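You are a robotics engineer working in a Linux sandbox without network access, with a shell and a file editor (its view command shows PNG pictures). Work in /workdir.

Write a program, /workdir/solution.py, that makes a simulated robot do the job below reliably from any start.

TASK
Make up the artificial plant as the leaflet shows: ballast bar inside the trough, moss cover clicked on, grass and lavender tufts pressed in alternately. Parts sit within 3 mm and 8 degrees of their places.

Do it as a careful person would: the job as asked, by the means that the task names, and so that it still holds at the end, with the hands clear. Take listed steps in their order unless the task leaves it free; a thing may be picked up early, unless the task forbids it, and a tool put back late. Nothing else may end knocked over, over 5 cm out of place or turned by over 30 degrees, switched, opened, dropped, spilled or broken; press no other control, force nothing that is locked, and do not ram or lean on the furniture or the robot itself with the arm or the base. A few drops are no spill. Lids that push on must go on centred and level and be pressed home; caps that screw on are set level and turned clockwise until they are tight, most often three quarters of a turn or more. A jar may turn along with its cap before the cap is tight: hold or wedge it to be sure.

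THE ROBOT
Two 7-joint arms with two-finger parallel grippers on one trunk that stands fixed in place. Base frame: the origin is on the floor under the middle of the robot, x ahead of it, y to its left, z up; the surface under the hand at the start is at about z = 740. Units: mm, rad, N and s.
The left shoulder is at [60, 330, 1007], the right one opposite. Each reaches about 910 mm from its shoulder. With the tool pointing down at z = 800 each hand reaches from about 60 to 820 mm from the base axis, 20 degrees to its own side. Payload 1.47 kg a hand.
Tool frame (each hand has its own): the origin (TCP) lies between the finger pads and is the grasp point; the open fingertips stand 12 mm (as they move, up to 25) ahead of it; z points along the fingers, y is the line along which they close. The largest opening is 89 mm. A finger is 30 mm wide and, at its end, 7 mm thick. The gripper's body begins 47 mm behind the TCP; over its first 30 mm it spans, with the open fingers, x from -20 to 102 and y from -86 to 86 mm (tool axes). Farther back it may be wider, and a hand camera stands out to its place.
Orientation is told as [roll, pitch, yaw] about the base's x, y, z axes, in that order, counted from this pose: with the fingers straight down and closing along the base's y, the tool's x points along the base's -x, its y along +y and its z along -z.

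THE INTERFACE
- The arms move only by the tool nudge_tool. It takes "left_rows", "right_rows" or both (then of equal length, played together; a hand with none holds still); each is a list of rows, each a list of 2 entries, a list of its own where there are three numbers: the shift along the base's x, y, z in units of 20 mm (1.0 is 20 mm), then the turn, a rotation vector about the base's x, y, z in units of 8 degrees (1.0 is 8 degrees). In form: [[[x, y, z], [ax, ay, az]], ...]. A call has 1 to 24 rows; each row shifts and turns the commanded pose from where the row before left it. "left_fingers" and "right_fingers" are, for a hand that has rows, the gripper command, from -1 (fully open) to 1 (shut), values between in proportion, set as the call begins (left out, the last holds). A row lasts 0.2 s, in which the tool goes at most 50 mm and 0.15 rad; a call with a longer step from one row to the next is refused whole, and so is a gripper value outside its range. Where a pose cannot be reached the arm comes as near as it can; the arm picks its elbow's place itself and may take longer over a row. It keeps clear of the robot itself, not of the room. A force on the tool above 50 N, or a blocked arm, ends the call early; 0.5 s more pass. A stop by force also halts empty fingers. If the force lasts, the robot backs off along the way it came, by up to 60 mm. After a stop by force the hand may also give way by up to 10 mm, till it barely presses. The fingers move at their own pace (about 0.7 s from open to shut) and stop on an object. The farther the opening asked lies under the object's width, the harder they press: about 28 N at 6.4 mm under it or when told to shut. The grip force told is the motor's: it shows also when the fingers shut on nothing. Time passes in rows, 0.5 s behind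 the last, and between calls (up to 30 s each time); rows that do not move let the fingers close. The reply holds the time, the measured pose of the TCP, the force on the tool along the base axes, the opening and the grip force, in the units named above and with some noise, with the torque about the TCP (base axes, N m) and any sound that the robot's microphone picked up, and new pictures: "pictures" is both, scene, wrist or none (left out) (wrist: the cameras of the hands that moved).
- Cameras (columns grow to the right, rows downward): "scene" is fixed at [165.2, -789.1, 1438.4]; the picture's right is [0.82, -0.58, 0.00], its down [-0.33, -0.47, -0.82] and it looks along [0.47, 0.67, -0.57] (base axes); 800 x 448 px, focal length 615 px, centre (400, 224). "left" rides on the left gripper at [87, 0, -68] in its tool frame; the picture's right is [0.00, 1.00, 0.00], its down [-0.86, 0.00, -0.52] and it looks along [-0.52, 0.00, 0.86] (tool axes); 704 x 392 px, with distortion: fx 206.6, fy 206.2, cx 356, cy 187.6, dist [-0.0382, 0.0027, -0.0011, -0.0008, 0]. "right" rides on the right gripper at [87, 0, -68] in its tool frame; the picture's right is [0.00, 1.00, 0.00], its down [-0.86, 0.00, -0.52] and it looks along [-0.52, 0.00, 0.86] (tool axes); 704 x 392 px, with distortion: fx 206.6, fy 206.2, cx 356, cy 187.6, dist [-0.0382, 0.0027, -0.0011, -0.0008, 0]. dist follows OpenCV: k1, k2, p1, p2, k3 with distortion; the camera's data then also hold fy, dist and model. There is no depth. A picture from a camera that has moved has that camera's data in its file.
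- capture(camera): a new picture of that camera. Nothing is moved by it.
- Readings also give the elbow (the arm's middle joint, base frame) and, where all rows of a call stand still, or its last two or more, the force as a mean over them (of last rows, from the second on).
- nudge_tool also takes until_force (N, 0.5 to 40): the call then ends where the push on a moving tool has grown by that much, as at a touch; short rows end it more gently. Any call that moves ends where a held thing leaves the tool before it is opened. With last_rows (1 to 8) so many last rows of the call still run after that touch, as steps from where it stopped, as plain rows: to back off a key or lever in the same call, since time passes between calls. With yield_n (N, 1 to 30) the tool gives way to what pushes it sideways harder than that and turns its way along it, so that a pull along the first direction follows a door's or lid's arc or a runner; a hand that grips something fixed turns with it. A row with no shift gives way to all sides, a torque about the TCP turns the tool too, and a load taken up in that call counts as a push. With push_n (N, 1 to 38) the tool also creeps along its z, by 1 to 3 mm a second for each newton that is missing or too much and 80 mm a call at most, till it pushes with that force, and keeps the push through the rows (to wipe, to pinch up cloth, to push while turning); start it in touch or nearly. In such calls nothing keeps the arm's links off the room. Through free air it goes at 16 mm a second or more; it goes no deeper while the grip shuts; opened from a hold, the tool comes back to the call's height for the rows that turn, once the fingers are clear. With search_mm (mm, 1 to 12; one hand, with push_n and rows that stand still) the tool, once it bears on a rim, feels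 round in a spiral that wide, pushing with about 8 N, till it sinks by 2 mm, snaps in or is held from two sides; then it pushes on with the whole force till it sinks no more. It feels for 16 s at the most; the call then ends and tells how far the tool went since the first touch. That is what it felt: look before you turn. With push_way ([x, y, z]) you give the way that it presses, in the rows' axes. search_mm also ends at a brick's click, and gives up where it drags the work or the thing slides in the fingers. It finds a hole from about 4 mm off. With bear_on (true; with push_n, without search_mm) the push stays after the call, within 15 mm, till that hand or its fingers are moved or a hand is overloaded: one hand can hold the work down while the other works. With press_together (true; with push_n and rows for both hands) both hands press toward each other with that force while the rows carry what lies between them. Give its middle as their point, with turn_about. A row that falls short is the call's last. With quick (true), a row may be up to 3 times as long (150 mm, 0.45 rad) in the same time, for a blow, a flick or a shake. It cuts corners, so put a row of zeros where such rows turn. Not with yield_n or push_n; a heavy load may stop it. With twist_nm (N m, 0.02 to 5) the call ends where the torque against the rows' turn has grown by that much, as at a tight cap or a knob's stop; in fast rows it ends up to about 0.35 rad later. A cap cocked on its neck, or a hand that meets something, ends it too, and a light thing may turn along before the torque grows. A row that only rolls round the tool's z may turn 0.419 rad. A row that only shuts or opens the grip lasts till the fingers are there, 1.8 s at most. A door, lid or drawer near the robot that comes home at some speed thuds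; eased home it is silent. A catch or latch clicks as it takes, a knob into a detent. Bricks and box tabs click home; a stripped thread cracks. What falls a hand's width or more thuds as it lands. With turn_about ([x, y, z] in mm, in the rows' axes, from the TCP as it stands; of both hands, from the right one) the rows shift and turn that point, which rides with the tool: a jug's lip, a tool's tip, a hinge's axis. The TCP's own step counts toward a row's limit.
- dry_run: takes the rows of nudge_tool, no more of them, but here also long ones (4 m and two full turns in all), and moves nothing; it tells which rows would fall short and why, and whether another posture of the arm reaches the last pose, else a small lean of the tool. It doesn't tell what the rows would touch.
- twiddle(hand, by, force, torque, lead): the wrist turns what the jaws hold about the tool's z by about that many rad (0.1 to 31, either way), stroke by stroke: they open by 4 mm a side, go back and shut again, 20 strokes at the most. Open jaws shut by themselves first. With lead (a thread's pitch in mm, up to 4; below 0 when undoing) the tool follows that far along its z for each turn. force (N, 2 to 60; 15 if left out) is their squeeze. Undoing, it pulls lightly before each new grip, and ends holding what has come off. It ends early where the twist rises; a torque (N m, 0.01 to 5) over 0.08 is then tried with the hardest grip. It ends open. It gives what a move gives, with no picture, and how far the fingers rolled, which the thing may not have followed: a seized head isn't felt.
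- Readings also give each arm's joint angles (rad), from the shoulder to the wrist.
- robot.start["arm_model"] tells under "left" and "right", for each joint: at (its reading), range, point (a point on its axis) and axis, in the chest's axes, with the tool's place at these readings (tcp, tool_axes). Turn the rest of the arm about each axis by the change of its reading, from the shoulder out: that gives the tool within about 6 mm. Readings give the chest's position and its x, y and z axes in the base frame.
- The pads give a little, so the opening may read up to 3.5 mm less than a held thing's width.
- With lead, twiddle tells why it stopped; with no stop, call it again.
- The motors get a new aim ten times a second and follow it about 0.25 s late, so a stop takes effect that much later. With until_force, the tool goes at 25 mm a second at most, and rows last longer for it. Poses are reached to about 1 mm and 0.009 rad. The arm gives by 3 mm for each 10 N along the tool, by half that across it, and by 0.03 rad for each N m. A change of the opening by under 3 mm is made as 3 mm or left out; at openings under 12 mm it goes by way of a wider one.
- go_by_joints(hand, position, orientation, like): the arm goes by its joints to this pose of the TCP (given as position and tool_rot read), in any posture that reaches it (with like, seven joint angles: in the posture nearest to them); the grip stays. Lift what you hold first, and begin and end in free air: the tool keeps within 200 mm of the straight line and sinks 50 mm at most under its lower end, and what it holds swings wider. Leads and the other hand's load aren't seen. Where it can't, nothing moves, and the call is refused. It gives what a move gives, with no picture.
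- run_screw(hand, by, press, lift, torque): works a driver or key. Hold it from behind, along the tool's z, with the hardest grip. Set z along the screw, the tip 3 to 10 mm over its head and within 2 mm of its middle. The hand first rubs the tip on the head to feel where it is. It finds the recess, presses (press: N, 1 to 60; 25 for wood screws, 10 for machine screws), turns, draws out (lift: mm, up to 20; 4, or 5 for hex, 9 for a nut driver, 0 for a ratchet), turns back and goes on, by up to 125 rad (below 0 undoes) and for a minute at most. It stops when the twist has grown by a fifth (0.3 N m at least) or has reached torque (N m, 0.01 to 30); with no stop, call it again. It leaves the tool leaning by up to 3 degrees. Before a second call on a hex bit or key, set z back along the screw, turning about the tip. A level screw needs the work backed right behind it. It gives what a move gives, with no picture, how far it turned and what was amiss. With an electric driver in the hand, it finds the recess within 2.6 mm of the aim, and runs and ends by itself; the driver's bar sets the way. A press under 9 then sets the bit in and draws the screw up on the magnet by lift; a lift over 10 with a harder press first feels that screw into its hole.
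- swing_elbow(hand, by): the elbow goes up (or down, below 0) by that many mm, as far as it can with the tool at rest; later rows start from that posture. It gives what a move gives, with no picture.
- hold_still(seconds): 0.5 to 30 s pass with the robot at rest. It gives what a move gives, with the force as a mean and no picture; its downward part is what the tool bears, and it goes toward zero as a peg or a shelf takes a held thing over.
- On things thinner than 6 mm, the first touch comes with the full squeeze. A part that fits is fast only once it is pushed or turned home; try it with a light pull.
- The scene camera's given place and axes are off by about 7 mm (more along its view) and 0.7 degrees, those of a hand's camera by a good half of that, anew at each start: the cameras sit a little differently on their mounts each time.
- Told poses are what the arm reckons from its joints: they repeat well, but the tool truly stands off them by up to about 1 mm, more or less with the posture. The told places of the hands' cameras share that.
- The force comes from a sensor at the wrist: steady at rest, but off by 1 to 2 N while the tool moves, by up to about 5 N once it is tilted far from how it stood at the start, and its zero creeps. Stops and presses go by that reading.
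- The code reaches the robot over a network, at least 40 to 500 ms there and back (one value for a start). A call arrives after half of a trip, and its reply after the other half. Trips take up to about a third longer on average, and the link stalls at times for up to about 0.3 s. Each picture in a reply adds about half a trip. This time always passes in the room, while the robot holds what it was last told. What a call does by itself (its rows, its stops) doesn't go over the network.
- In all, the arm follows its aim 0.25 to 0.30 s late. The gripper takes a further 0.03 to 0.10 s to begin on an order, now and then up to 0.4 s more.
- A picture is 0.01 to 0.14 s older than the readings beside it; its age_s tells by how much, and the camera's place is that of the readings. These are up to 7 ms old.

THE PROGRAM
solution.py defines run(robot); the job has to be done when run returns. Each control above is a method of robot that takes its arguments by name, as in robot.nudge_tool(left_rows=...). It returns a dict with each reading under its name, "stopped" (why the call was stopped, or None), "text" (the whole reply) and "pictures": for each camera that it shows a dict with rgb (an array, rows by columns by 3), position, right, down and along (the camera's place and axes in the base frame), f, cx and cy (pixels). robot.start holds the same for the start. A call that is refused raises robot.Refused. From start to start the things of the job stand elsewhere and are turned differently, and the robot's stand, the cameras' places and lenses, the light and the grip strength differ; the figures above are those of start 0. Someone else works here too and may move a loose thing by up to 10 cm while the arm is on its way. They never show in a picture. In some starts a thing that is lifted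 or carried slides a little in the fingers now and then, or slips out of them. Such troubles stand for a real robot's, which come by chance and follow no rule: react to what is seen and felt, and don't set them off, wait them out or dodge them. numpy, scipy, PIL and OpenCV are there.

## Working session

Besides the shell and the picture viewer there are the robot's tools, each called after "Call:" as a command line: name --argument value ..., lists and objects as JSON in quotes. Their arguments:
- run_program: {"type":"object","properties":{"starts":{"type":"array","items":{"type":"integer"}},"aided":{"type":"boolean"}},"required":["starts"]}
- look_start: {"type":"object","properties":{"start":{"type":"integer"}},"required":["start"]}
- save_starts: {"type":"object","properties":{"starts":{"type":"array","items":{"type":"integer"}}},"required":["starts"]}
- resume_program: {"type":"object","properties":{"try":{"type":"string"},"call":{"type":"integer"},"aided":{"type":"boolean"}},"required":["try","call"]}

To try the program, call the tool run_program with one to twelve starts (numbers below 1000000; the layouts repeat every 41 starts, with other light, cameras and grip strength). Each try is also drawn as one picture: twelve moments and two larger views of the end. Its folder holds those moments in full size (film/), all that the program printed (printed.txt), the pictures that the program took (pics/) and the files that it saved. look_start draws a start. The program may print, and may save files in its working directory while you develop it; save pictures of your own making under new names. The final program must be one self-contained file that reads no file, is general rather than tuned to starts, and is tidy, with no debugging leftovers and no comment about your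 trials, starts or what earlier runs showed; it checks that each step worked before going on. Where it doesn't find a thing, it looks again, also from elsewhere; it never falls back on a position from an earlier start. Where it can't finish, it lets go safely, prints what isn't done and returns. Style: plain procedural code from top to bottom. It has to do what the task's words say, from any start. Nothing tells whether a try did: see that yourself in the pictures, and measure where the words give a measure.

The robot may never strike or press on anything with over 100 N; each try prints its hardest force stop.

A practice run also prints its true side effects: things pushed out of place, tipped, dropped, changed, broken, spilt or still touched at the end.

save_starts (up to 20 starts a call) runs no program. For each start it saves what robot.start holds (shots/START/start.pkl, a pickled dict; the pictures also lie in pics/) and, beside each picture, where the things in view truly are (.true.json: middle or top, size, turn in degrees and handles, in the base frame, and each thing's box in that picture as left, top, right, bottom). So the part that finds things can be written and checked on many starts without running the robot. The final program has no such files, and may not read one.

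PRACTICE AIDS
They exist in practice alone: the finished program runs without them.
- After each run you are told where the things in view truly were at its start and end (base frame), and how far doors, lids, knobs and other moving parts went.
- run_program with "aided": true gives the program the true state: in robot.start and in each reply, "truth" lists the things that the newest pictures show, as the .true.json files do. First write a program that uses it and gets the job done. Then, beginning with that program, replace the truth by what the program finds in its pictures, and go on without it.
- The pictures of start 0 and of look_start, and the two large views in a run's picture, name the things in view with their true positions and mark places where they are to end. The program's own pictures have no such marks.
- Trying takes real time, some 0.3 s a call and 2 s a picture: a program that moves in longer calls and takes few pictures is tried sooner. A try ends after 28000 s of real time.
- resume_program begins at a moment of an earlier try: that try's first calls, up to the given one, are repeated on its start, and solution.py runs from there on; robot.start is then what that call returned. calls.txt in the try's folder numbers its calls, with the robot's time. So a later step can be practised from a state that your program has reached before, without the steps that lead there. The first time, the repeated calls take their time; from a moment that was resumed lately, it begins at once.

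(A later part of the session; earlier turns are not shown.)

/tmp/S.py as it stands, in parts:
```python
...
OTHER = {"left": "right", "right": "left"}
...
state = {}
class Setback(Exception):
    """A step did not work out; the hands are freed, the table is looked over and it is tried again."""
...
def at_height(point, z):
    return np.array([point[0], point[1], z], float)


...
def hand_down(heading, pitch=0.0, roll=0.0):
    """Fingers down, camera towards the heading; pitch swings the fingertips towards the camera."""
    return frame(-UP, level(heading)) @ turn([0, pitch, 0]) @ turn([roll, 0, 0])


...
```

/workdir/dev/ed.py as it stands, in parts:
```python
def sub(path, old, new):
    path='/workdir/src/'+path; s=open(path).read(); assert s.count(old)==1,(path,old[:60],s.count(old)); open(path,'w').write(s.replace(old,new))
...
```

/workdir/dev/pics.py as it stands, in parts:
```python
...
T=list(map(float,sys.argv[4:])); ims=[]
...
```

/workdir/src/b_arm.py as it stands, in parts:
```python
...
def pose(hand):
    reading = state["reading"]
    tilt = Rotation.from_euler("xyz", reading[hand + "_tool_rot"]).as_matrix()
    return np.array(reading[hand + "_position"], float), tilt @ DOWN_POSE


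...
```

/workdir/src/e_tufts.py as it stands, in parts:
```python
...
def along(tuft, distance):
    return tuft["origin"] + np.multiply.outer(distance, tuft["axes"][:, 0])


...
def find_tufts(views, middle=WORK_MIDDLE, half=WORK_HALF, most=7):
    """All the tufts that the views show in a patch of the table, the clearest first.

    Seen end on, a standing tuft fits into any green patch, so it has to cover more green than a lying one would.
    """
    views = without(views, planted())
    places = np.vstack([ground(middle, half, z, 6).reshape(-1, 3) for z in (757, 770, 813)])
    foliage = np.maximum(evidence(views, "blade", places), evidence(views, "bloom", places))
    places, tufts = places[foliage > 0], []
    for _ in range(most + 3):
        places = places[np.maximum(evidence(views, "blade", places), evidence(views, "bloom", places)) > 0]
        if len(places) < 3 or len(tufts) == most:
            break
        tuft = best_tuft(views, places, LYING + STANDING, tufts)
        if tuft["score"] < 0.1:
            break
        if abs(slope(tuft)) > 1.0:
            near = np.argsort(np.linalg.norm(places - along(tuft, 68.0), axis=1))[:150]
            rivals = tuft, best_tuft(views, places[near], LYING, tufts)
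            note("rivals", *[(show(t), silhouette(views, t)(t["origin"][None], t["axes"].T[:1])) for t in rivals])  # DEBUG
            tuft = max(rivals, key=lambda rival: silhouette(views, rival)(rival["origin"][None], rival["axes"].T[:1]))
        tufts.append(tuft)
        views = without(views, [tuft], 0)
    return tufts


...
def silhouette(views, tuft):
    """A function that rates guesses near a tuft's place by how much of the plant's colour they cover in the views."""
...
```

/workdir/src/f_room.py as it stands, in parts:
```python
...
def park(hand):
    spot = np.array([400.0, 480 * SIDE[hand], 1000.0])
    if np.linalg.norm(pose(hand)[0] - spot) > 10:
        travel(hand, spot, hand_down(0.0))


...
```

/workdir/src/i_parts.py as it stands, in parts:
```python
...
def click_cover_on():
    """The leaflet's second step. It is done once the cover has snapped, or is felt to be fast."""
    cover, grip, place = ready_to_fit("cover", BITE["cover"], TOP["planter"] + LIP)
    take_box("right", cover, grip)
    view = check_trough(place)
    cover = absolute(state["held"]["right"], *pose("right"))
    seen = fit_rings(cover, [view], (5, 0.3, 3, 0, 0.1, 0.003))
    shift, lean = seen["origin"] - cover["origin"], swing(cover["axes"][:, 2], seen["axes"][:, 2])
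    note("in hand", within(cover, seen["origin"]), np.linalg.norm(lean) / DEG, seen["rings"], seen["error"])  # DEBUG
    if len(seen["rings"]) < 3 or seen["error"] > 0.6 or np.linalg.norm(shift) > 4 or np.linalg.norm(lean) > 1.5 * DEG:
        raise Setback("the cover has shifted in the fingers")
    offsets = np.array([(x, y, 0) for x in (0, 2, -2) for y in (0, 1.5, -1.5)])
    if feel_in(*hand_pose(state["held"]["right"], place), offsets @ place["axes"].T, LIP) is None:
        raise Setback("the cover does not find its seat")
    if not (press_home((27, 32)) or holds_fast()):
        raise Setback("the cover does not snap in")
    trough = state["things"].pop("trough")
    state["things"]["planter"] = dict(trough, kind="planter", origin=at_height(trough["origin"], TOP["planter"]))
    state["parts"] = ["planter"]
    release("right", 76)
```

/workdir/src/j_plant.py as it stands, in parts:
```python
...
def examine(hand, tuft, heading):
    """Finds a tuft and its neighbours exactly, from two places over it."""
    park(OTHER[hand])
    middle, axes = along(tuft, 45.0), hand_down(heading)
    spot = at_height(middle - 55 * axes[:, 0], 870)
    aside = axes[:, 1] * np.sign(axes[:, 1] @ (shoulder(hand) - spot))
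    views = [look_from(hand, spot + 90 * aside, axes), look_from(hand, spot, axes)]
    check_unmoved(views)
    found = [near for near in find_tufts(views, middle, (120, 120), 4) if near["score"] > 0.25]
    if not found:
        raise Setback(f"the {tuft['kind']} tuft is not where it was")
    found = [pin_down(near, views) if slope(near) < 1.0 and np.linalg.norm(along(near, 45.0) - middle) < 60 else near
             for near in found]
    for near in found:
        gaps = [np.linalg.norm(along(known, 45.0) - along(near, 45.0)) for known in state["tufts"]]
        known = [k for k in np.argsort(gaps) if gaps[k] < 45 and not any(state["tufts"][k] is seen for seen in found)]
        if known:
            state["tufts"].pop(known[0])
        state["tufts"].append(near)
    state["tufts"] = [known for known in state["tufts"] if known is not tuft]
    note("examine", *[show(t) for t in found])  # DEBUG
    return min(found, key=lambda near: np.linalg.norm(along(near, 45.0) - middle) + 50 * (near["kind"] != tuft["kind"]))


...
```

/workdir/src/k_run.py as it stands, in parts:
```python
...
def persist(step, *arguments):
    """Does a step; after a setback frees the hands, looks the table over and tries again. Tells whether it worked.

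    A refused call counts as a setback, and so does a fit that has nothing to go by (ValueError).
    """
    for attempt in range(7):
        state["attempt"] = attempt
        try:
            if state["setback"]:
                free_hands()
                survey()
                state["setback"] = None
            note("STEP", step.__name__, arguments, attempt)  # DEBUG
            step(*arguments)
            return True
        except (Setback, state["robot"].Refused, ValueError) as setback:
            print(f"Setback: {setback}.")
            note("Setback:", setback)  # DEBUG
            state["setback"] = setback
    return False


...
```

Call:
run_program --starts '[187,188,189,190,191,192,193,194,195,196,197,198]'

```text
start 187: the program ran to its end; ended at 1175 s after 669 calls; force stops 0; side effects: none; picture: runs/043_start187/film.png
truly, at the start (base frame, mm): plant trough middle [548.0, -82.0, 765.0], turned -81.0 degrees; ballast bar middle [691.0, -146.0, 754.0], turned -112.0 degrees; moss cover middle [581.0, -331.0, 748.0], turned 12.0 degrees; grass tuft middle [721.0, 159.0, 753.0], turned 101.0 degrees; lavender tuft middle [619.0, 179.0, 753.0], turned 3.0 degrees; grass tuft middle [697.0, 277.0, 753.0], turned 122.0 degrees; lavender tuft middle [596.0, 329.0, 753.0], turned -65.0 degrees; grass tuft middle [456.0, 186.0, 753.0], turned -8.0 degrees; lavender tuft middle [418.0, -4.0, 753.0], turned -23.0 degrees; grass tuft middle [692.0, 51.0, 753.0], turned -55.0 degrees; tuft rack middle [550.0, 195.0, 748.0], turned -90.0 degrees
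truly, at the end (base frame, mm): plant trough middle [582.0, -320.0, 765.0], turned -89.0 degrees; moss cover middle [582.0, -320.0, 791.0], turned 91.0 degrees; grass tuft middle [583.0, -359.0, 832.0], turned -135.0 degrees; lavender tuft middle [582.0, -242.0, 832.0], turned -39.0 degrees; grass tuft middle [584.0, -437.0, 832.0], turned -156.0 degrees; lavender tuft middle [582.0, -320.0, 832.0], turned -141.0 degrees; grass tuft middle [581.0, -203.0, 832.0], turned 6.0 degrees; lavender tuft middle [583.0, -398.0, 832.0], turned -166.0 degrees; grass tuft middle [582.0, -281.0, 832.0], turned 8.0 degrees
Setback: the bar is not in the trough.
The plant is made up.

start 188: the program ran to its end; ended at 1539 s after 928 calls; force stops 1, the hardest at 50 N; side effects: none; picture: runs/043_start188/film.png
truly, at the start (base frame, mm): plant trough middle [610.0, 20.0, 765.0], turned -90.0 degrees; ballast bar middle [503.0, -8.0, 754.0], turned 99.0 degrees; moss cover middle [580.0, -222.0, 748.0], turned -12.0 degrees; grass tuft middle [474.0, 178.0, 753.0], turned -25.0 degrees; lavender tuft middle [659.0, 497.0, 753.0], turned -53.0 degrees; grass tuft middle [452.0, 331.0, 753.0], turned -92.0 degrees; lavender tuft middle [695.0, 155.0, 753.0], turned 132.0 degrees; grass tuft middle [367.0, 217.0, 753.0], turned 92.0 degrees; lavender tuft middle [681.0, 228.0, 753.0], turned -43.0 degrees; grass tuft middle [821.0, 284.0, 753.0], turned 40.0 degrees; tuft rack middle [600.0, 295.0, 748.0], turned -90.0 degrees
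truly, at the end (base frame, mm): plant trough middle [642.0, -261.0, 765.0], turned -90.0 degrees; moss cover middle [642.0, -261.0, 791.0], turned -90.0 degrees; grass tuft middle [641.0, -378.0, 832.0], turned -166.0 degrees; lavender tuft middle [642.0, -339.0, 832.0], turned 15.0 degrees; grass tuft middle [642.0, -300.0, 832.0], turned -105.0 degrees; lavender tuft middle [642.0, -261.0, 832.0], turned -44.0 degrees; grass tuft middle [643.0, -144.0, 832.0], turned 61.0 degrees; lavender tuft middle [643.0, -183.0, 832.0], turned 154.0 degrees; grass tuft middle [643.0, -222.0, 832.0], turned -45.0 degrees; tuft rack middle [600.0, 295.0, 748.0], turned -90.0 degrees
truly, parts that move: light switch rocker turns from -7 (shut) to 7 (open) degrees: 7 at the start, 7 to 7 on the way, 7 at the end
Setback: something is in the way of the fingers at the cover.
Setback: the cover slipped out of the right hand.
Setback: the grass slipped out of the right hand.
Setback: the tuft does not sit well in the right hand.
The plant is made up.

start 189: the program ran to its end; ended at 1024 s after 614 calls; force stops 0; side effects: none; picture: runs/043_start189/film.png
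truly, at the start (base frame, mm): plant trough middle [425.0, -129.0, 765.0], turned 2.0 degrees; ballast bar middle [667.0, -437.0, 754.0], turned -5.0 degrees; moss cover middle [439.0, -288.0, 748.0], turned 12.0 degrees; grass tuft middle [330.0, 152.0, 753.0], turned 55.0 degrees; lavender tuft middle [573.0, 386.0, 753.0], turned -2.0 degrees; grass tuft middle [751.0, 153.0, 753.0], turned 8.0 degrees; lavender tuft middle [491.0, 334.0, 753.0], turned -34.0 degrees; grass tuft middle [522.0, 4.0, 753.0], turned -20.0 degrees; lavender tuft middle [709.0, 264.0, 753.0], turned -165.0 degrees; grass tuft middle [656.0, -158.0, 753.0], turned -171.0 degrees; tuft rack middle [550.0, 195.0, 748.0], turned -90.0 degrees; leaflet middle [799.0, -135.0, 873.0], turned -90.0 degrees
truly, at the end (base frame, mm): plant trough middle [483.0, -319.0, 765.0], turned -60.0 degrees; moss cover middle [483.0, -319.0, 791.0], turned -60.0 degrees; grass tuft middle [503.0, -353.0, 832.0], turned -135.0 degrees; lavender tuft middle [522.0, -387.0, 832.0], turned -144.0 degrees; grass tuft middle [464.0, -286.0, 832.0], turned -165.0 degrees; lavender tuft middle [483.0, -319.0, 832.0], turned -166.0 degrees; grass tuft middle [425.0, -218.0, 832.0], turned -170.0 degrees; lavender tuft middle [444.0, -252.0, 832.0], turned -133.0 degrees; grass tuft middle [542.0, -421.0, 832.0], turned -104.0 degrees; tuft rack middle [550.0, 195.0, 748.0], turned -90.0 degrees
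The plant is made up.

start 190: the program ran to its end; ended at 2172 s after 1178 calls; force stops 0; side effects: none; picture: runs/043_start190/film.png
truly, at the start (base frame, mm): plant trough middle [560.0, -80.0, 765.0], turned -90.0 degrees; ballast bar middle [573.0, -415.0, 754.0], turned 150.0 degrees; moss cover middle [568.0, -301.0, 748.0], turned 2.0 degrees; grass tuft middle [475.0, -21.0, 753.0], turned -154.0 degrees; lavender tuft middle [709.0, 297.0, 760.0], turned 99.0 degrees; grass tuft middle [539.0, 261.0, 753.0], turned 36.0 degrees; lavender tuft middle [380.0, -43.0, 753.0], turned 175.0 degrees; grass tuft middle [447.0, 143.0, 753.0], turned 73.0 degrees; lavender tuft middle [664.0, -108.0, 753.0], turned -135.0 degrees; grass tuft middle [428.0, 252.0, 753.0], turned 104.0 degrees; tuft rack middle [634.0, 219.0, 748.0], turned -90.0 degrees
truly, at the end (base frame, mm): plant trough middle [521.0, -360.0, 765.0], turned -90.0 degrees; moss cover middle [521.0, -360.0, 791.0], turned 90.0 degrees; grass tuft middle [522.0, -477.0, 832.0], turned 164.0 degrees; lavender tuft middle [521.0, -360.0, 832.0], turned 176.0 degrees; grass tuft middle [520.0, -243.0, 832.0], turned -152.0 degrees; lavender tuft middle [522.0, -438.0, 832.0], turned 171.0 degrees; grass tuft middle [521.0, -321.0, 832.0], turned -163.0 degrees; lavender tuft middle [521.0, -282.0, 832.0], turned 76.0 degrees; grass tuft middle [521.0, -399.0, 832.0], turned 157.0 degrees
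Setback: the bar slipped out of the right hand.
Setback: the bar slipped out of the right hand.
Setback: the bar slipped out of the right hand.
Setback: the bar slipped out of the right hand.
Setback: the bar slipped out of the right hand.
Setback: the bar lay on its narrow side.
Setback: the grass slipped out of the right hand.
Setback: the grass slipped out of the right hand.
Setback: the grass slipped out of the right hand.
Setback: the tuft does not sit well in the right hand.
Setback: the grass slipped out of the left hand.
The plant is made up.

start 191: the program ran to its end; ended at 1282 s after 767 calls; force stops 0; side effects: none; picture: runs/043_start191/film.png
truly, at the start (base frame, mm): plant trough middle [447.0, -115.0, 765.0], turned -179.0 degrees; ballast bar middle [585.0, -472.0, 754.0], turned 145.0 degrees; moss cover middle [548.0, -317.0, 748.0], turned 9.0 degrees; grass tuft middle [341.0, 172.0, 753.0], turned -122.0 degrees; lavender tuft middle [372.0, 354.0, 753.0], turned 85.0 degrees; grass tuft middle [455.0, -1.0, 753.0], turned 1.0 degrees; lavender tuft middle [632.0, -181.0, 753.0], turned -56.0 degrees; grass tuft middle [509.0, 34.0, 753.0], turned 47.0 degrees; lavender tuft middle [632.0, 201.0, 753.0], turned -177.0 degrees; grass tuft middle [635.0, -23.0, 753.0], turned 142.0 degrees; tuft rack middle [550.0, 195.0, 748.0], turned -90.0 degrees
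truly, at the end (base frame, mm): plant trough middle [542.0, -359.0, 765.0], turned 151.0 degrees; moss cover middle [542.0, -359.0, 791.0], turned -30.0 degrees; grass tuft middle [576.0, -378.0, 832.0], turned 47.0 degrees; lavender tuft middle [610.0, -398.0, 832.0], turned 45.0 degrees; grass tuft middle [508.0, -340.0, 832.0], turned -105.0 degrees; lavender tuft middle [542.0, -359.0, 832.0], turned -75.0 degrees; grass tuft middle [644.0, -417.0, 832.0], turned -98.0 degrees; lavender tuft middle [474.0, -321.0, 832.0], turned -63.0 degrees; grass tuft middle [440.0, -302.0, 832.0], turned -138.0 degrees; tuft rack middle [550.0, 195.0, 748.0], turned -90.0 degrees
Setback: the grass slipped out of the right hand.
Setback: the lavender slipped out of the left hand.
The plant is made up.

start 192: the program ran to its end; ended at 1062 s after 597 calls; force stops 0; side effects: none; picture: runs/043_start192/film.png
truly, at the start (base frame, mm): plant trough middle [471.0, -156.0, 765.0], turned -171.0 degrees; ballast bar middle [760.0, -435.0, 754.0], turned 154.0 degrees; moss cover middle [563.0, -284.0, 748.0], turned 5.0 degrees; grass tuft middle [764.0, 74.0, 753.0], turned -49.0 degrees; lavender tuft middle [552.0, 419.0, 753.0], turned 69.0 degrees; grass tuft middle [567.0, 9.0, 753.0], turned -155.0 degrees; lavender tuft middle [651.0, 12.0, 753.0], turned -161.0 degrees; grass tuft middle [748.0, 211.0, 753.0], turned -26.0 degrees; lavender tuft middle [428.0, 194.0, 753.0], turned -126.0 degrees; grass tuft middle [666.0, 271.0, 759.0], turned 132.0 degrees; tuft rack middle [600.0, 195.0, 748.0], turned -90.0 degrees
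truly, at the end (base frame, mm): plant trough middle [542.0, -260.0, 765.0], turned -149.0 degrees; moss cover middle [542.0, -260.0, 791.0], turned 30.0 degrees; grass tuft middle [575.0, -240.0, 832.0], turned -97.0 degrees; lavender tuft middle [542.0, -260.0, 832.0], turned -76.0 degrees; grass tuft middle [441.0, -319.0, 832.0], turned -106.0 degrees; lavender tuft middle [609.0, -220.0, 832.0], turned -85.0 degrees; grass tuft middle [508.0, -279.0, 832.0], turned -68.0 degrees; lavender tuft middle [475.0, -299.0, 832.0], turned -45.0 degrees; grass tuft middle [643.0, -200.0, 832.0], turned -30.0 degrees; tuft rack middle [599.0, 196.0, 748.0], turned -90.0 degrees
The plant is made up.

start 193: the program ran to its end; ended at 960 s after 570 calls; force stops 0; side effects: none; picture: runs/043_start193/film.png
truly, at the start (base frame, mm): plant trough middle [430.0, -46.0, 765.0], turned 133.0 degrees; ballast bar middle [685.0, -351.0, 754.0], turned -20.0 degrees; moss cover middle [680.0, -133.0, 748.0], turned 102.0 degrees; grass tuft middle [678.0, 114.0, 753.0], turned 85.0 degrees; lavender tuft middle [626.0, 68.0, 753.0], turned -87.0 degrees; grass tuft middle [484.0, 259.0, 759.0], turned -68.0 degrees; lavender tuft middle [535.0, 482.0, 753.0], turned 65.0 degrees; grass tuft middle [384.0, 148.0, 753.0], turned -113.0 degrees; lavender tuft middle [469.0, 360.0, 757.0], turned -121.0 degrees; grass tuft middle [684.0, 280.0, 753.0], turned -147.0 degrees; tuft rack middle [550.0, 245.0, 748.0], turned -90.0 degrees
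truly, at the end (base frame, mm): plant trough middle [542.0, -281.0, 765.0], turned 150.0 degrees; moss cover middle [542.0, -281.0, 791.0], turned 150.0 degrees; grass tuft middle [508.0, -261.0, 832.0], turned -130.0 degrees; lavender tuft middle [610.0, -320.0, 832.0], turned -139.0 degrees; grass tuft middle [441.0, -222.0, 832.0], turned -51.0 degrees; lavender tuft middle [542.0, -281.0, 832.0], turned -164.0 degrees; grass tuft middle [643.0, -339.0, 832.0], turned -108.0 degrees; lavender tuft middle [475.0, -241.0, 832.0], turned -129.0 degrees; grass tuft middle [576.0, -300.0, 832.0], turned -81.0 degrees
The plant is made up.

start 194: the program ran to its end; ended at 2517 s after 1489 calls; force stops 0; side effects: none; picture: runs/043_start194/film.png
truly, at the start (base frame, mm): plant trough middle [565.0, -40.0, 765.0], turned -91.0 degrees; ballast bar middle [513.0, -388.0, 754.0], turned 136.0 degrees; moss cover middle [590.0, -253.0, 748.0], turned -1.0 degrees; grass tuft middle [669.0, 422.0, 753.0], turned -60.0 degrees; lavender tuft middle [665.0, 152.0, 753.0], turned 63.0 degrees; grass tuft middle [409.0, 14.0, 753.0], turned -105.0 degrees; lavender tuft middle [430.0, 385.0, 753.0], turned 166.0 degrees; grass tuft middle [450.0, -92.0, 753.0], turned -130.0 degrees; lavender tuft middle [309.0, 159.0, 753.0], turned 158.0 degrees; grass tuft middle [687.0, 285.0, 753.0], turned -109.0 degrees; tuft rack middle [550.0, 245.0, 748.0], turned -90.0 degrees; leaflet middle [851.0, 35.0, 873.0], turned -93.0 degrees
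truly, at the end (base frame, mm): plant trough middle [604.0, -379.0, 765.0], turned -89.0 degrees; moss cover middle [604.0, -379.0, 791.0], turned 91.0 degrees; grass tuft middle [640.0, 382.0, 785.0], turned -17.0 degrees; lavender tuft middle [604.0, -379.0, 832.0], turned 15.0 degrees; grass tuft middle [605.0, -418.0, 832.0], turned -96.0 degrees; lavender tuft middle [605.0, -457.0, 832.0], turned -20.0 degrees; grass tuft middle [606.0, -496.0, 832.0], turned 134.0 degrees; lavender tuft middle [603.0, -301.0, 832.0], turned -79.0 degrees; grass tuft middle [604.0, -340.0, 832.0], turned -164.0 degrees; tuft rack middle [550.0, 245.0, 748.0], turned -90.0 degrees
truly, parts that move: light switch rocker turns from -7 (shut) to 7 (open) degrees: 7 at the start, 7 to 7 on the way, 7 at the end
Setback: the grass slipped out of the left hand.
Setback: the grass slipped out of the right hand.
Setback: the grass tuft is not where it was.
Setback: the grass tuft is not where it was.
Setback: the grass tuft is not where it was.
Setback: the grass tuft is not where it was.
Setback: the grass tuft is not where it was.
Setback: the grass tuft is not where it was.
Setback: the grass tuft is not where it was.
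Setback: the tuft does not sit well in the right hand.
Setback: the lavender slipped out of the right hand.
Setback: the tuft does not sit well in the right hand.
Setback: the lavender slipped out of the right hand.
Setback: the grass tuft is not where it was.
Setback: the grass tuft is not where it was.
Setback: the grass tuft is not where it was.
Setback: the grass tuft is not where it was.
Setback: the grass tuft is not where it was.
Setback: the grass tuft is not where it was.
Setback: the grass tuft is not where it was.
Not done: the grass tuft of socket 7.

start 195: the program ran to its end; ended at 1371 s after 770 calls; force stops 0; side effects: none; picture: runs/043_start195/film.png
truly, at the start (base frame, mm): plant trough middle [475.0, -129.0, 765.0], turned -142.0 degrees; ballast bar middle [502.0, -454.0, 754.0], turned 60.0 degrees; moss cover middle [643.0, -302.0, 748.0], turned -4.0 degrees; grass tuft middle [681.0, 169.0, 753.0], turned -58.0 degrees; lavender tuft middle [633.0, 280.0, 753.0], turned -135.0 degrees; grass tuft middle [335.0, 115.0, 753.0], turned 37.0 degrees; lavender tuft middle [689.0, 13.0, 753.0], turned -103.0 degrees; grass tuft middle [654.0, 81.0, 753.0], turned -93.0 degrees; lavender tuft middle [523.0, 48.0, 753.0], turned 71.0 degrees; grass tuft middle [707.0, 326.0, 753.0], turned 72.0 degrees
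truly, at the end (base frame, mm): plant trough middle [541.0, -280.0, 765.0], turned -120.0 degrees; moss cover middle [541.0, -280.0, 791.0], turned 60.0 degrees; grass tuft middle [600.0, -178.0, 832.0], turned 13.0 degrees; lavender tuft middle [580.0, -212.0, 832.0], turned 163.0 degrees; grass tuft middle [561.0, -246.0, 832.0], turned 18.0 degrees; lavender tuft middle [541.0, -280.0, 832.0], turned 47.0 degrees; grass tuft middle [522.0, -313.0, 832.0], turned -15.0 degrees; lavender tuft middle [502.0, -347.0, 832.0], turned 107.0 degrees; grass tuft middle [483.0, -381.0, 832.0], turned -15.0 degrees; tuft rack middle [550.0, 195.0, 748.0], turned -90.0 degrees
Setback: the tuft does not sit well in the right hand.
Setback: the lavender slipped out of the left hand.
The plant is made up.

start 196: the program ran to its end; ended at 1239 s after 746 calls; force stops 0; side effects: none; picture: runs/043_start196/film.png
truly, at the start (base frame, mm): plant trough middle [610.0, -80.0, 765.0], turned -90.0 degrees; ballast bar middle [666.0, -388.0, 754.0], turned -132.0 degrees; moss cover middle [723.0, -138.0, 748.0], turned 75.0 degrees; grass tuft middle [436.0, 24.0, 753.0], turned 137.0 degrees; lavender tuft middle [478.0, -69.0, 753.0], turned 54.0 degrees; grass tuft middle [734.0, 259.0, 753.0], turned -137.0 degrees; lavender tuft middle [498.0, 173.0, 753.0], turned -87.0 degrees; grass tuft middle [538.0, 7.0, 753.0], turned 160.0 degrees; lavender tuft middle [750.0, 74.0, 753.0], turned -58.0 degrees; grass tuft middle [469.0, 305.0, 753.0], turned 89.0 degrees; tuft rack middle [600.0, 195.0, 748.0], turned -90.0 degrees
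truly, at the end (base frame, mm): plant trough middle [663.0, -299.0, 765.0], turned -90.0 degrees; moss cover middle [663.0, -299.0, 791.0], turned 90.0 degrees; grass tuft middle [662.0, -338.0, 832.0], turned 169.0 degrees; lavender tuft middle [663.0, -221.0, 832.0], turned -13.0 degrees; grass tuft middle [663.0, -260.0, 832.0], turned 47.0 degrees; lavender tuft middle [662.0, -377.0, 832.0], turned 130.0 degrees; grass tuft middle [662.0, -416.0, 832.0], turned -166.0 degrees; lavender tuft middle [663.0, -299.0, 832.0], turned 136.0 degrees; grass tuft middle [663.0, -182.0, 832.0], turned 23.0 degrees; tuft rack middle [600.0, 195.0, 748.0], turned -90.0 degrees
Setback: the cover slipped out of the right hand.
Setback: the lavender slipped out of the left hand.
Setback: the tuft does not sit well in the right hand.
The plant is made up.

start 197: the program ran to its end; ended at 1009 s after 578 calls; force stops 0; side effects: none; picture: runs/043_start197/film.png
truly, at the start (base frame, mm): plant trough middle [460.0, 5.0, 765.0], turned -16.0 degrees; ballast bar middle [720.0, -323.0, 754.0], turned 21.0 degrees; moss cover middle [565.0, -150.0, 748.0], turned 13.0 degrees; grass tuft middle [430.0, 519.0, 753.0], turned -4.0 degrees; lavender tuft middle [737.0, 178.0, 753.0], turned -134.0 degrees; grass tuft middle [626.0, 531.0, 753.0], turned -13.0 degrees; lavender tuft middle [745.0, 297.0, 753.0], turned 30.0 degrees; grass tuft middle [539.0, 292.0, 760.0], turned -151.0 degrees; lavender tuft middle [455.0, 193.0, 753.0], turned -41.0 degrees; grass tuft middle [607.0, 164.0, 753.0], turned -67.0 degrees; tuft rack middle [600.0, 345.0, 748.0], turned -90.0 degrees
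truly, at the end (base frame, mm): plant trough middle [543.0, -199.0, 765.0], turned 30.0 degrees; moss cover middle [543.0, -199.0, 791.0], turned -150.0 degrees; grass tuft middle [509.0, -218.0, 832.0], turned -77.0 degrees; lavender tuft middle [611.0, -160.0, 832.0], turned -41.0 degrees; grass tuft middle [644.0, -141.0, 832.0], turned -43.0 degrees; lavender tuft middle [475.0, -238.0, 832.0], turned -50.0 degrees; grass tuft middle [441.0, -257.0, 832.0], turned -65.0 degrees; lavender tuft middle [543.0, -199.0, 832.0], turned -39.0 degrees; grass tuft middle [577.0, -180.0, 832.0], turned -72.0 degrees; tuft rack middle [599.0, 345.0, 748.0], turned -90.0 degrees
The plant is made up.

start 198: the program ran to its end; ended at 1118 s after 592 calls; force stops 0; side effects: none; picture: runs/043_start198/film.png
truly, at the start (base frame, mm): plant trough middle [686.0, -24.0, 765.0], turned 98.0 degrees; ballast bar middle [651.0, -405.0, 754.0], turned 23.0 degrees; moss cover middle [511.0, -263.0, 748.0], turned -179.0 degrees; grass tuft middle [681.0, 355.0, 753.0], turned 10.0 degrees; lavender tuft middle [375.0, 215.0, 757.0], turned -129.0 degrees; grass tuft middle [409.0, 289.0, 761.0], turned 171.0 degrees; lavender tuft middle [452.0, 18.0, 753.0], turned 77.0 degrees; grass tuft middle [420.0, -179.0, 753.0], turned 138.0 degrees; lavender tuft middle [548.0, -121.0, 753.0], turned 72.0 degrees; grass tuft middle [498.0, -61.0, 753.0], turned -92.0 degrees; tuft rack middle [457.0, 173.0, 748.0], turned -82.0 degrees
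truly, at the end (base frame, mm): plant trough middle [602.0, -442.0, 765.0], turned 90.0 degrees; moss cover middle [602.0, -442.0, 791.0], turned 90.0 degrees; grass tuft middle [602.0, -559.0, 832.0], turned 170.0 degrees; lavender tuft middle [602.0, -364.0, 832.0], turned 166.0 degrees; grass tuft middle [602.0, -325.0, 832.0], turned -8.0 degrees; lavender tuft middle [602.0, -520.0, 832.0], turned 133.0 degrees; grass tuft middle [602.0, -481.0, 832.0], turned -132.0 degrees; lavender tuft middle [602.0, -442.0, 832.0], turned 155.0 degrees; grass tuft middle [602.0, -403.0, 832.0], turned -155.0 degrees; tuft rack middle [457.0, 172.0, 748.0], turned -82.0 degrees
The plant is made up.
```

```bash
cd /workdir && f() { grep -v "^[0-9]* box" runs/043_start$1/notes.txt | sed 's/<leaflet[^>]*>//; s/array//g' ; }; echo == 194; f 194 | grep -B7 -m2 "not where it was" | cut -c1-330; echo == 188; f 188 | grep -B4 -A3 "in the way\|cover slipped" | sed 's/<[gl] \[[^>]*>//g' | cut -c1-200; echo == 187; f 187 | sed -n 1,22p | sed 's/<[gl] \[[^>]*>//g' | cut -c1-200; echo == 190; f 190 | grep "bar" | grep -v "measure\|STEP" | sed 's/<[gl] \[[^>]*>//g; s/<cover.*//' | cut -c1-150
```

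```text
== 194
738 socket 4 [-0.08 -0.01  0.  ] [3, 4, 5, 6] 0.14
738 alike 0.91
748 feel [-2.27 -0.42 -0.11] [-2.93  0.1   9.71]
750 press 17 ['heard: snap'] [ 604.1 -339.   857.6] [-8.6, -0.1, 16.9]
756 STEP plant (6,) 0
756 chosen <g [623.7 406.7 752.2] h-56 s10 q0.37> left True 1.41 34
768 rivals ('<g [638.4 378.9 784.8] h165 s-88 q0.42>', ([0.4])) ('<g [652.5 363.9 751.8] h123 s11 q0.13>', ([0.46]))
768 Setback: the grass tuft is not where it was
--
811 check 2 True 0.94
811 check 3 False -1.00
811 check 4 True 0.98
811 check 5 False -1.00
811 check 6 False -1.00
811 chosen <g [641.4 386.  785.4] h73 s-83 q0.28> left True 11.25 34
822 rivals ('<g [637.8 381.6 785.3] h123 s-83 q0.40>', ([0.35])) ('<g [660.1 373.1 752.4] h156 s10 q0.06>', ([0.48]))
822 Setback: the grass tuft is not where it was
== 188
78 STEP click_cover_on () 0
80 measure right <trough [609.1  21.2 790. ] h90.0> 1.00 0.28 None None
85 measure right <cover [ 578.5 -221.   757. ] h167.8> 1.00 0.27 [0, 1, 2, 3, 4, 5, 6] 0.09
93 touch [0.67 0.27 3.85]
93 Setback: something is in the way of the fingers at the cover
126 survey  <cover [ 552.2 -272.8  757. ] h168.4> <trough [610.7  22.1 790. ] h89.7> <rack [599.8 297.8 757. ] h90.1>       
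126 STEP click_cover_on () 1
134 measure right <trough [608.9  21.7 790. ] h90.0> 1.00 2.52 None None
--
171 feel [ 0.   1.5 -0. ] [0.35 2.08 2.3 ]
176 feel [-0.  -1.5  0. ] [-0.44 -1.83 -3.7 ]
180 feel [-2.    0.   -0.01] [-1.64  0.27 -2.81]
184 feel [-2.    1.5  -0.01] [-1.82  2.26 -7.81]
188 Setback: the cover slipped out of the right hand
216 survey  <cover [607.3  21.5 800.1] h89.8> <trough [609.   23.1 790. ] h89.6> <rack [602.8 297.5 757. ] h89.4>       
216 STEP click_cover_on () 2
226 measure right <cover [606.5  21.  800.3] h89.9> 0.99 1.15 [3, 4, 5, 6, 0, 1, 2, 3, 4, 5, 6] 0.19
== 187
8 STEP survey () 0
23 survey  <cover [ 582.7 -331.7  757. ] h12.4> <trough [554.3 -83.2 790. ] h98.6> <rack [557.8 195.7 757. ] h89.7>       
23 STEP calibrate ('right', 'cover') 0
28 measure right <cover [ 582.5 -329.8  757. ] h11.7> 1.00 3.80 [0, 1, 2, 3, 4, 5, 6] 0.98
41 calibrate right [ 1.89  0.01  4.14 -0.01 -0.01 -0.  ] 18 0.09 <cover [ 579.7 -331.   757. ] h11.8>
41 STEP put_bar_in () 0
46 measure right <trough [547.  -82.4 790. ] h98.5> 1.00 7.59 None None
48 bar seated [0. 0. 0.] 0.00 [0. 0. 0.] 0.00
48 Setback: the bar is not in the trough
82 survey  <bar [ 688.4 -144.8  768. ] h66.7> <cover [ 577.4 -326.7  757. ] h10.4> <trough [547.6 -83.9 790. ] h98.4> <rack [551.1 197.4 757. ] h89.7>       
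82 STEP put_bar_in () 1
92 measure right <trough [546.9 -82.3 790. ] h98.5> 1.00 1.90 None None
95 measure right <bar [ 689.6 -146.2  768. ] h67.0> 1.00 2.38 None None
106 grasp right bar 30.00 [0.59 0.48 0.07]
108 bar end -0.12 [-100.66   -0.     19.  ]
113 trough aside [-0.33 -0.19  0.  ] 0.96 0.99
113 bar end -0.88 [-100.66   -0.     19.  ]
121 bar lowered 0.40 [0.0, 0.2, -2.7]
128 measure right <trough [546.2 -82.8 790. ] h98.5> 1.00 0.92 None None
130 bar seated [0.85 0.32 0.  ] 1.00 [0.85 0.32 0.  ] 1.00
130 STEP click_cover_on () 0
132 measure right <trough [546.1 -82.4 790. ] h98.5> 1.00 0.34 None None
== 190
24 survey  <bar [ 571.7 -410.3  768. ] h150.4> 
64 grasp right bar 30.00 [ 0.35  0.5  -0.93]
66 bar end -0.88 [-99.98   0.    17.8 ]
70 Setback: the bar slipped out of the right hand
106 survey  <bar [ 484.6 -241.6  782.3] h129.5> 
129 grasp right bar 30.80 [0.1  0.42 0.75]
135 Setback: the bar slipped out of the right hand
165 survey  <bar [ 644.2 -457.1  768. ] h174.9> 
189 grasp right bar 30.00 [-0.06 -0.1  -1.03]
192 bar end -1.25 [-100.23    0.     17.7 ]
195 Setback: the bar slipped out of the right hand
230 survey  <bar [ 573.  -369.2  779.7] h152.2> 
255 grasp right bar 30.00 [-0.83 -0.84  0.64]
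258 Setback: the bar slipped out of the right hand
295 survey  <bar [ 570.8 -370.3  768. ] h157.3> 
337 grasp right bar 30.00 [-0.39  0.3   0.21]
346 put down right <bar [ 660. -480.  768.] h180.0> -0.13
372 grasp right bar 30.00 [ 0.9   0.04 -0.43]
374 bar end -1.12 [-100.74   -0.     19.  ]
377 Setback: the bar slipped out of the right hand
410 survey  <bar [ 608.3 -438.9  768. ] h162.8> 
434 grasp right bar 28.10 [ 0.33 -0.36 -0.63]
453 Setback: the bar lay on its narrow side
484 survey  <bar [ 660.8 -467.   768. ] h-0.0> 
510 grasp right bar 30.00 [-0.27  0.55 -0.83]
512 bar end -1.50 [-99.88  -0.    17.9 ]
520 bar end -1.00 [-99.88  -0.    17.9 ]
528 bar lowered 0.30 [0.8, 0.0, -3.5]
537 bar seated [1.45 0.82 0.  ] 1.00 [1.45 0.82 0.  ] 1.00
```

```bash
cd /workdir && f() { grep -v "^[0-9]* box" runs/043_start$1/notes.txt | sed 's/<leaflet[^>]*>//; s/array//g' ; }; f 188 | awk '$1>=134 && $1<=330' | sed 's/<[gl] \[[^>]*>//g' | cut -c1-190; grep -h "^[0-9]* feel" runs/03[1238]*/notes.txt runs/043*/notes.txt | wc -l; for d in runs/03[1238]* runs/043*; do awk '/STEP click_cover_on/{n=0;on=1} on&&/ feel /{n++} /STEP clear_round/{if(on)printf "%d ",n; on=0}' $d/notes.txt; done; echo; grep -h rivals runs/03[1238]*/notes.txt runs/043*/notes.txt | sed 's/array//g' | python3 -c "
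import sys,re
for l in sys.stdin:
    q=[float(x) for x in re.findall(r'q(-?[\d.]+)>',l)]; s=[float(x) for x in re.findall(r'\(\[ ?(-?[\d.]+) *\]\)',l)]
    if len(s)==2 and s[1]>s[0] and q[0]>0.2: print(l.split()[0],q,s,re.findall(r's(-?\d+)',l)[-2:],end=' | ')
"
```

```text
134 measure right <trough [608.9  21.7 790. ] h90.0> 1.00 2.52 None None
140 measure right <cover [ 551.7 -272.9  757. ] h168.4> 1.00 0.45 [0, 1, 2, 3, 4, 5, 6] 0.07
150 grasp right cover 58.00 [ 0.55  0.24 -0.35]
156 trough aside [-0.06 -0.46  0.  ] 0.99 1.00
156 in hand [-0.65  0.51  0.7 ] 0.25 [1, 2, 3, 4] 0.28
164 feel [0. 0. 0.] [-0.26 -0.72  3.  ]
166   pushed [-0.36 -0.92  3.2 ]
171 feel [ 0.   1.5 -0. ] [0.35 2.08 2.3 ]
176 feel [-0.  -1.5  0. ] [-0.44 -1.83 -3.7 ]
180 feel [-2.    0.   -0.01] [-1.64  0.27 -2.81]
184 feel [-2.    1.5  -0.01] [-1.82  2.26 -7.81]
188 Setback: the cover slipped out of the right hand
216 survey  <cover [607.3  21.5 800.1] h89.8> <trough [609.   23.1 790. ] h89.6> <rack [602.8 297.5 757. ] h89.4>       
216 STEP click_cover_on () 2
226 measure right <cover [606.5  21.  800.3] h89.9> 0.99 1.15 [3, 4, 5, 6, 0, 1, 2, 3, 4, 5, 6] 0.19
236 grasp right cover 58.00 [0.38 0.22 0.81]
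246 put down right <cover [ 420. -160.  757.] h90.0> -0.06
254 measure right <trough [606.2  21.5 790. ] h89.8> 1.00 3.92 None None
257 measure right <cover [ 420.7 -159.5  757. ] h89.8> 1.00 1.44 [0, 1, 2, 3, 4, 5, 6] 0.07
267 grasp right cover 58.00 [ 0.18 -0.48 -0.25]
272 trough aside [-0.8  -0.18  0.  ] 1.00 1.00
272 in hand [-0.45  0.49 -3.17] 0.12 [2, 3, 4, 5] 0.15
280 feel [0. 0. 0.] [0.29 0.72 3.  ]
282   pushed [0.29 0.92 3.1 ]
287 feel [-0.  -1.5  0. ] [-0.72 -2.88  1.71]
291 feel [ 0.   1.5 -0. ] [ 0.49  1.91 -3.4 ]
295 feel [ 2. -0.  0.] [ 2.18 -0.09 -2.9 ]
299 feel [ 2.  -1.5  0. ] [ 2.58 -0.89 -3.  ]
304 feel [ 2.   1.5 -0. ] [ 1.89  2.21 -3.2 ]
308 feel [-2.  0. -0.] [-2.22  0.22 -3.3 ]
313 feel [-2.  -1.5  0. ] [-1.12 -2.47  3.31]
315 press 27 ['heard: snap'] [604.4  20.6 814.2] [-13.8, -6.0, 25.9]
320 STEP clear_round_planter () 0
320 planter False True [102.1  102.43 125.56]
324 measure right <planter [603.1  20.7 799.5] h89.9> 1.00 3.21 [0, 1, 2, 3, 4, 5, 6] 0.12
668
1 1 1 1 1 1 1 1 1 1 1 1 1 1 1 1 1 1 1 1 1 1 1 1 1 1 1 1 1 1 1 1 1 7 1 1 1 1 1 1 1 1 1 1 1 1 1 7 8 1 1 1 1 1 1 1 1 1 1 
176 [0.38, 0.34] [0.04, 0.09] ['-76', '-1'] | 330 [0.37, 0.37] [0.19, 0.2] ['-78', '11'] | 330 [0.37, 0.34] [0.19, 0.3] ['-77', '10'] | 330 [0.36, 0.31] [0.18, 0.29] ['-81', '9'] | 330 [0.37, 0.29] [0.19, 0.3] ['-77', '10'] | 503 [0.37, 0.4] [0.04, 0.19] ['-74', '10'] | 26 [0.25, 0.25] [0.17, 0.26] ['-76', '10'] | 783 [0.44, 0.51] [0.2, 0.38] ['-76', '10'] | 21 [0.34, 0.33] [0.13, 0.19] ['-79', '9'] | 29 [0.22, 0.21] [-0.01, 0.12] ['-80', '-20'] | 245 [0.26, 0.22] [0.22, 0.26] ['-85', '10'] | 674 [0.28, 0.27] [0.03, 0.07] ['-77', '-16'] | 820 [0.22, 0.17] [-0.04, -0.03] ['-78', '-7'] | 873 [0.21, 0.22] [-0.05, 0.12] ['-76', '-12'] | 884 [0.37, 0.34] [0.32, 0.5] ['-79', '-11']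 | 884 [0.28, 0.24] [0.03, 0.14] ['-82', '-20'] | 738 [0.3, 0.45] [0.14, 0.24] ['86', '11'] | 221 [0.23, 0.18] [0.1, 0.13] ['-75', '14'] | 232 [0.36, 0.31] [0.15, 0.22] ['-79', '17'] | 359 [0.45, 0.43] [0.18, 0.46] ['-79', '8'] | 571 [0.4, 0.33] [0.25, 0.31] ['-77', '33'] | 21 [0.24, 0.22] [0.04, 0.06] ['87', '-18'] | 20 [0.34, 0.33] [0.17, 0.27] ['-85', '9'] | 20 [0.34, 0.31] [0.16, 0.46] ['-86', '11'] | 20 [0.34, 0.31] [0.17, 0.26] ['-85', '9'] | 700 [0.48, 0.53] [0.18, 0.39] ['-76', '9'] | 165 [0.28, 0.27] [0.04, 0.17] ['-80', '-11'] | 410 [0.27, 0.24] [0.03, 0.08] ['-80', '-19'] | 670 [0.24, 0.17] [0.05, 0.06] ['-74', '-57'] | 990 [0.27, 0.26] [0.04, 0.14] ['-81', '-20'] | 1425 [0.28, 0.26] [0.03, 0.12] ['-78', '-20'] | 210 [0.36, 0.31] [0.05, 0.07] ['-81', '2'] | 657 [0.53, 0.5] [0.49, 0.75] ['-80', '11'] | 657 [0.52, 0.37] [0.52, 0.56] ['-86', '10'] | 768 [0.42, 0.13] [0.4, 0.46] ['-88', '11'] | 822 [0.4, 0.06] [0.35, 0.48] ['-83', '10'] | 870 [0.39, 0.1] [0.37, 0.51] ['-85', '9'] | 924 [0.4, 0.06] [0.34, 0.5] ['-82', '10'] | 977 [0.4, 0.06] [0.34, 0.51] ['-81', '11'] | 1026 [0.39, 0.09] [0.35, 0.52] ['-81', '11'] | 1079 [0.4, 0.07] [0.32, 0.47] ['-80', '10'] | 1298 [0.25, -0.06] [0.06, 0.07] ['-81', '11'] | 2158 [0.39, 0.1] [0.36, 0.52] ['-84', '10'] | 2208 [0.4, 0.06] [0.34, 0.48] ['-82', '10'] | 2262 [0.45, 0.1] [0.38, 0.44] ['-83', '10'] | 2311 [0.39, 0.09] [0.36, 0.52] ['-85', '10'] | 2363 [0.39, 0.06] [0.34, 0.5] ['-81', '11'] | 2417 [0.39, 0.07] [0.34, 0.48] ['-83', '9'] | 2464 [0.39, 0.09] [0.37, 0.5] ['-85', '10'] | 324 [0.36, 0.35] [0.13, 0.41] ['-78', '33'] | 
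```

```bash
cd /workdir && ls runs/043_start188; awk '$2>158 && $2<192' runs/043_start188/calls.txt | tr '\n' ';'; echo; grep -h "stopped" runs/043_start188/notes.txt; for d in runs/03[1238]* runs/043*; do awk -v d=$d '/STEP click_cover_on/{on=1; s=""} on&&/ in hand /{s=$0} on&&/ feel | pushed /{s=s" |"$(NF-2)" "$(NF-1)" "$NF; n++} /STEP clear_round/{if(on) print d, s; on=0}' $d/notes.txt; done | sed 's/runs\///; s/in hand//' | cut -c1-150 | awk 'NR%4==0 || length>120'
```

```text
calls.txt
film
film.png
keep_01_offered.pkl
keep_02_inspect.pkl
keep_03_offered.pkl
keep_04_inspect.pkl
keep_05_offered.pkl
keep_06_inspect.pkl
keep_07_offered.pkl
keep_08_inspect.pkl
notes.txt
pics
printed.txt
solution.py
104 158.8 s nudge_tool;105 160.0 s nudge_tool;106 161.2 s nudge_tool;107 164.1 s nudge_tool;108 166.1 s nudge_tool;109 167.3 s nudge_tool;110 168.3 s nudge_tool;111 171.0 s nudge_tool;112 173.0 s nudge_tool;113 174.1 s nudge_tool;114 175.8 s nudge_tool;115 177.0 s nudge_tool;116 178.0 s nudge_tool;117 180.4 s nudge_tool;118 181.4 s nudge_tool;119 182.5 s nudge_tool;120 183.8 s nudge_tool;121 184.8 s nudge_tool;122 185.8 s nudge_tool;123 188.1 s nudge_tool;124 190.2 s nudge_tool;125 191.4 s nudge_tool;
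468 stopped stopped in row 11 (right hand): the held thing left the tool; the commanded 0.00 [ 541.5 -220.8  934.2]
031_start142 105  [0.11 0.73 0.13] 0.10 1.00 [2, 3, 4, 5] 0.29 |0.83 6.5 ]
031_start146 98  [-0.81 -1.38  0.29] 0.05 1.00 [2, 3, 4, 5] 0.18 |-0.86 6.6 ]
031_start150 116  [0.77 0.88 0.47] 0.40 1.00 [2, 3, 4, 5] 0.20 |0.59 3.2 ] |[0.6 0.78 6.71]
032_start154 258  [-0.92 -1.02  0.06] 0.13 [1, 2, 3, 4] 0.18 |1.07 6.6 ]
032_start159 114  [ 0.54 -1.09  0.27] 0.24 [2, 3, 4, 5] 0.18 |0.04 2. ] |-0.68 6.6 ]
033_start158 98  [-0.23  0.21  0.03] 0.10 [2, 3, 4, 5] 0.32 |0.48 6.8 ]
033_start167 103  [-0.05 -1.09  0.21] 0.06 [1, 2, 3, 4] 0.23 |0.23 6.6 ]
033_start171 123  [ 0.23 -0.9   0.12] 0.06 [2, 3, 4, 5] 0.24 |-0.64 6.5 ]
033_start173 220  [ 3.15 -0.52  0.52] 0.05 [2, 3, 4, 5] 0.14 |-0.45 3.5 ] |-0.52 3.9 ] |-1.83 3.8 ] |2.17 0.2 ] |-0.67 1.2 ] |[-1.82 0.69 0.99] |[-1.7
038_start175 127  [ 1.63  0.86 -0.08] 0.12 [2, 3, 4, 5] 0.27 |0.94 2.2 ] |1.38 7. ]
038_start179 234  [ 1.62 -0.61  0.14] 0.19 [1, 2, 3, 4] 0.14 |0.15 4. ] |0.34 6.7 ]
038_start183 107  [-2.11  0.4  -0.2 ] 0.07 [3, 4, 5] 0.25 |0.42 2.8 ] |0.72 6.4 ]
043_start187 153  [3.15 1.14 0.05] 0.15 [2, 3, 4, 5] 0.39 |0.36 1.8 ] |[0.69 1.24 4.01] |-2.08 -0. ] |[0.35 1.59 1.31] |[0.74 3.78 0.11] |[2.33 0.37 3
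043_start188 272  [-0.45  0.49 -3.17] 0.12 [2, 3, 4, 5] 0.15 |0.72 3. ] |0.92 3.1 ] |[-0.72 -2.88 1.71] |1.91 -3.4 ] |-0.09 -2.9 ] |-0.89 -3. ] |2.21 
043_start191 105  [-0.37 -0.52  0.01] 0.04 [2, 3, 4, 5] 0.16 |-0.38 6.2 ]
043_start195 110  [-0.68  0.51  0.02] 0.29 [1, 2, 3, 4] 0.14 |-0.54 6.4 ]
```

```bash
cd /workdir && python3 - <<'EOF'
import sys; sys.path.insert(0,'dev')
from ed import *
sub('e_tufts.py','''            tuft = max(rivals, key=lambda rival: silhouette(views, rival)(rival["origin"][None], rival["axes"].T[:1]))
''','''            tuft = max((rival for rival in rivals if rival["score"] > tuft["score"] - 0.18),
                       key=lambda rival: silhouette(views, rival)(rival["origin"][None], rival["axes"].T[:1]))
''')
sub('e_tufts.py','''    Seen end on, a standing tuft fits into any green patch, so it has to cover more green than a lying one would.
''','''    Seen end on, a standing tuft fits into any green patch, so it has to cover more green than a lying
    one that matches about as well.
''')
sub('i_parts.py','''        raise Setback("the cover has shifted in the fingers")
''','''        raise Setback("the cover has shifted in the fingers")
    slide = shift @ pose("right")[1] * (1, 0, 1)
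    if np.linalg.norm(slide) > 2:
        state["held"]["right"]["origin"] += slide
''')
sub('k_run.py','for attempt in range(7):','for attempt in range(12):')
sub('j_plant.py','''    """Finds a tuft and its neighbours exactly, from two places over it."""
    park(OTHER[hand])
    middle, axes = along(tuft, 45.0), hand_down(heading)
    spot = at_height(middle - 55 * axes[:, 0], 870)
''','''    """Finds a tuft and its neighbours exactly, from two places over it; further attempts stand farther back."""
    park(OTHER[hand])
    middle, axes = along(tuft, 45.0), hand_down(heading)
    spot = at_height(middle - (55, 55, 85, 30)[state["attempt"] % 4] * axes[:, 0], 870)
''')
sub('j_plant.py','from two places over it; further attempts stand farther back.','from two places over it, which change with the attempts.')
EOF
python3 dev/build.py; python3 dev/pics.py 043_start194 2 1.0 760 769 815 823
```

```text
2058 lines
```

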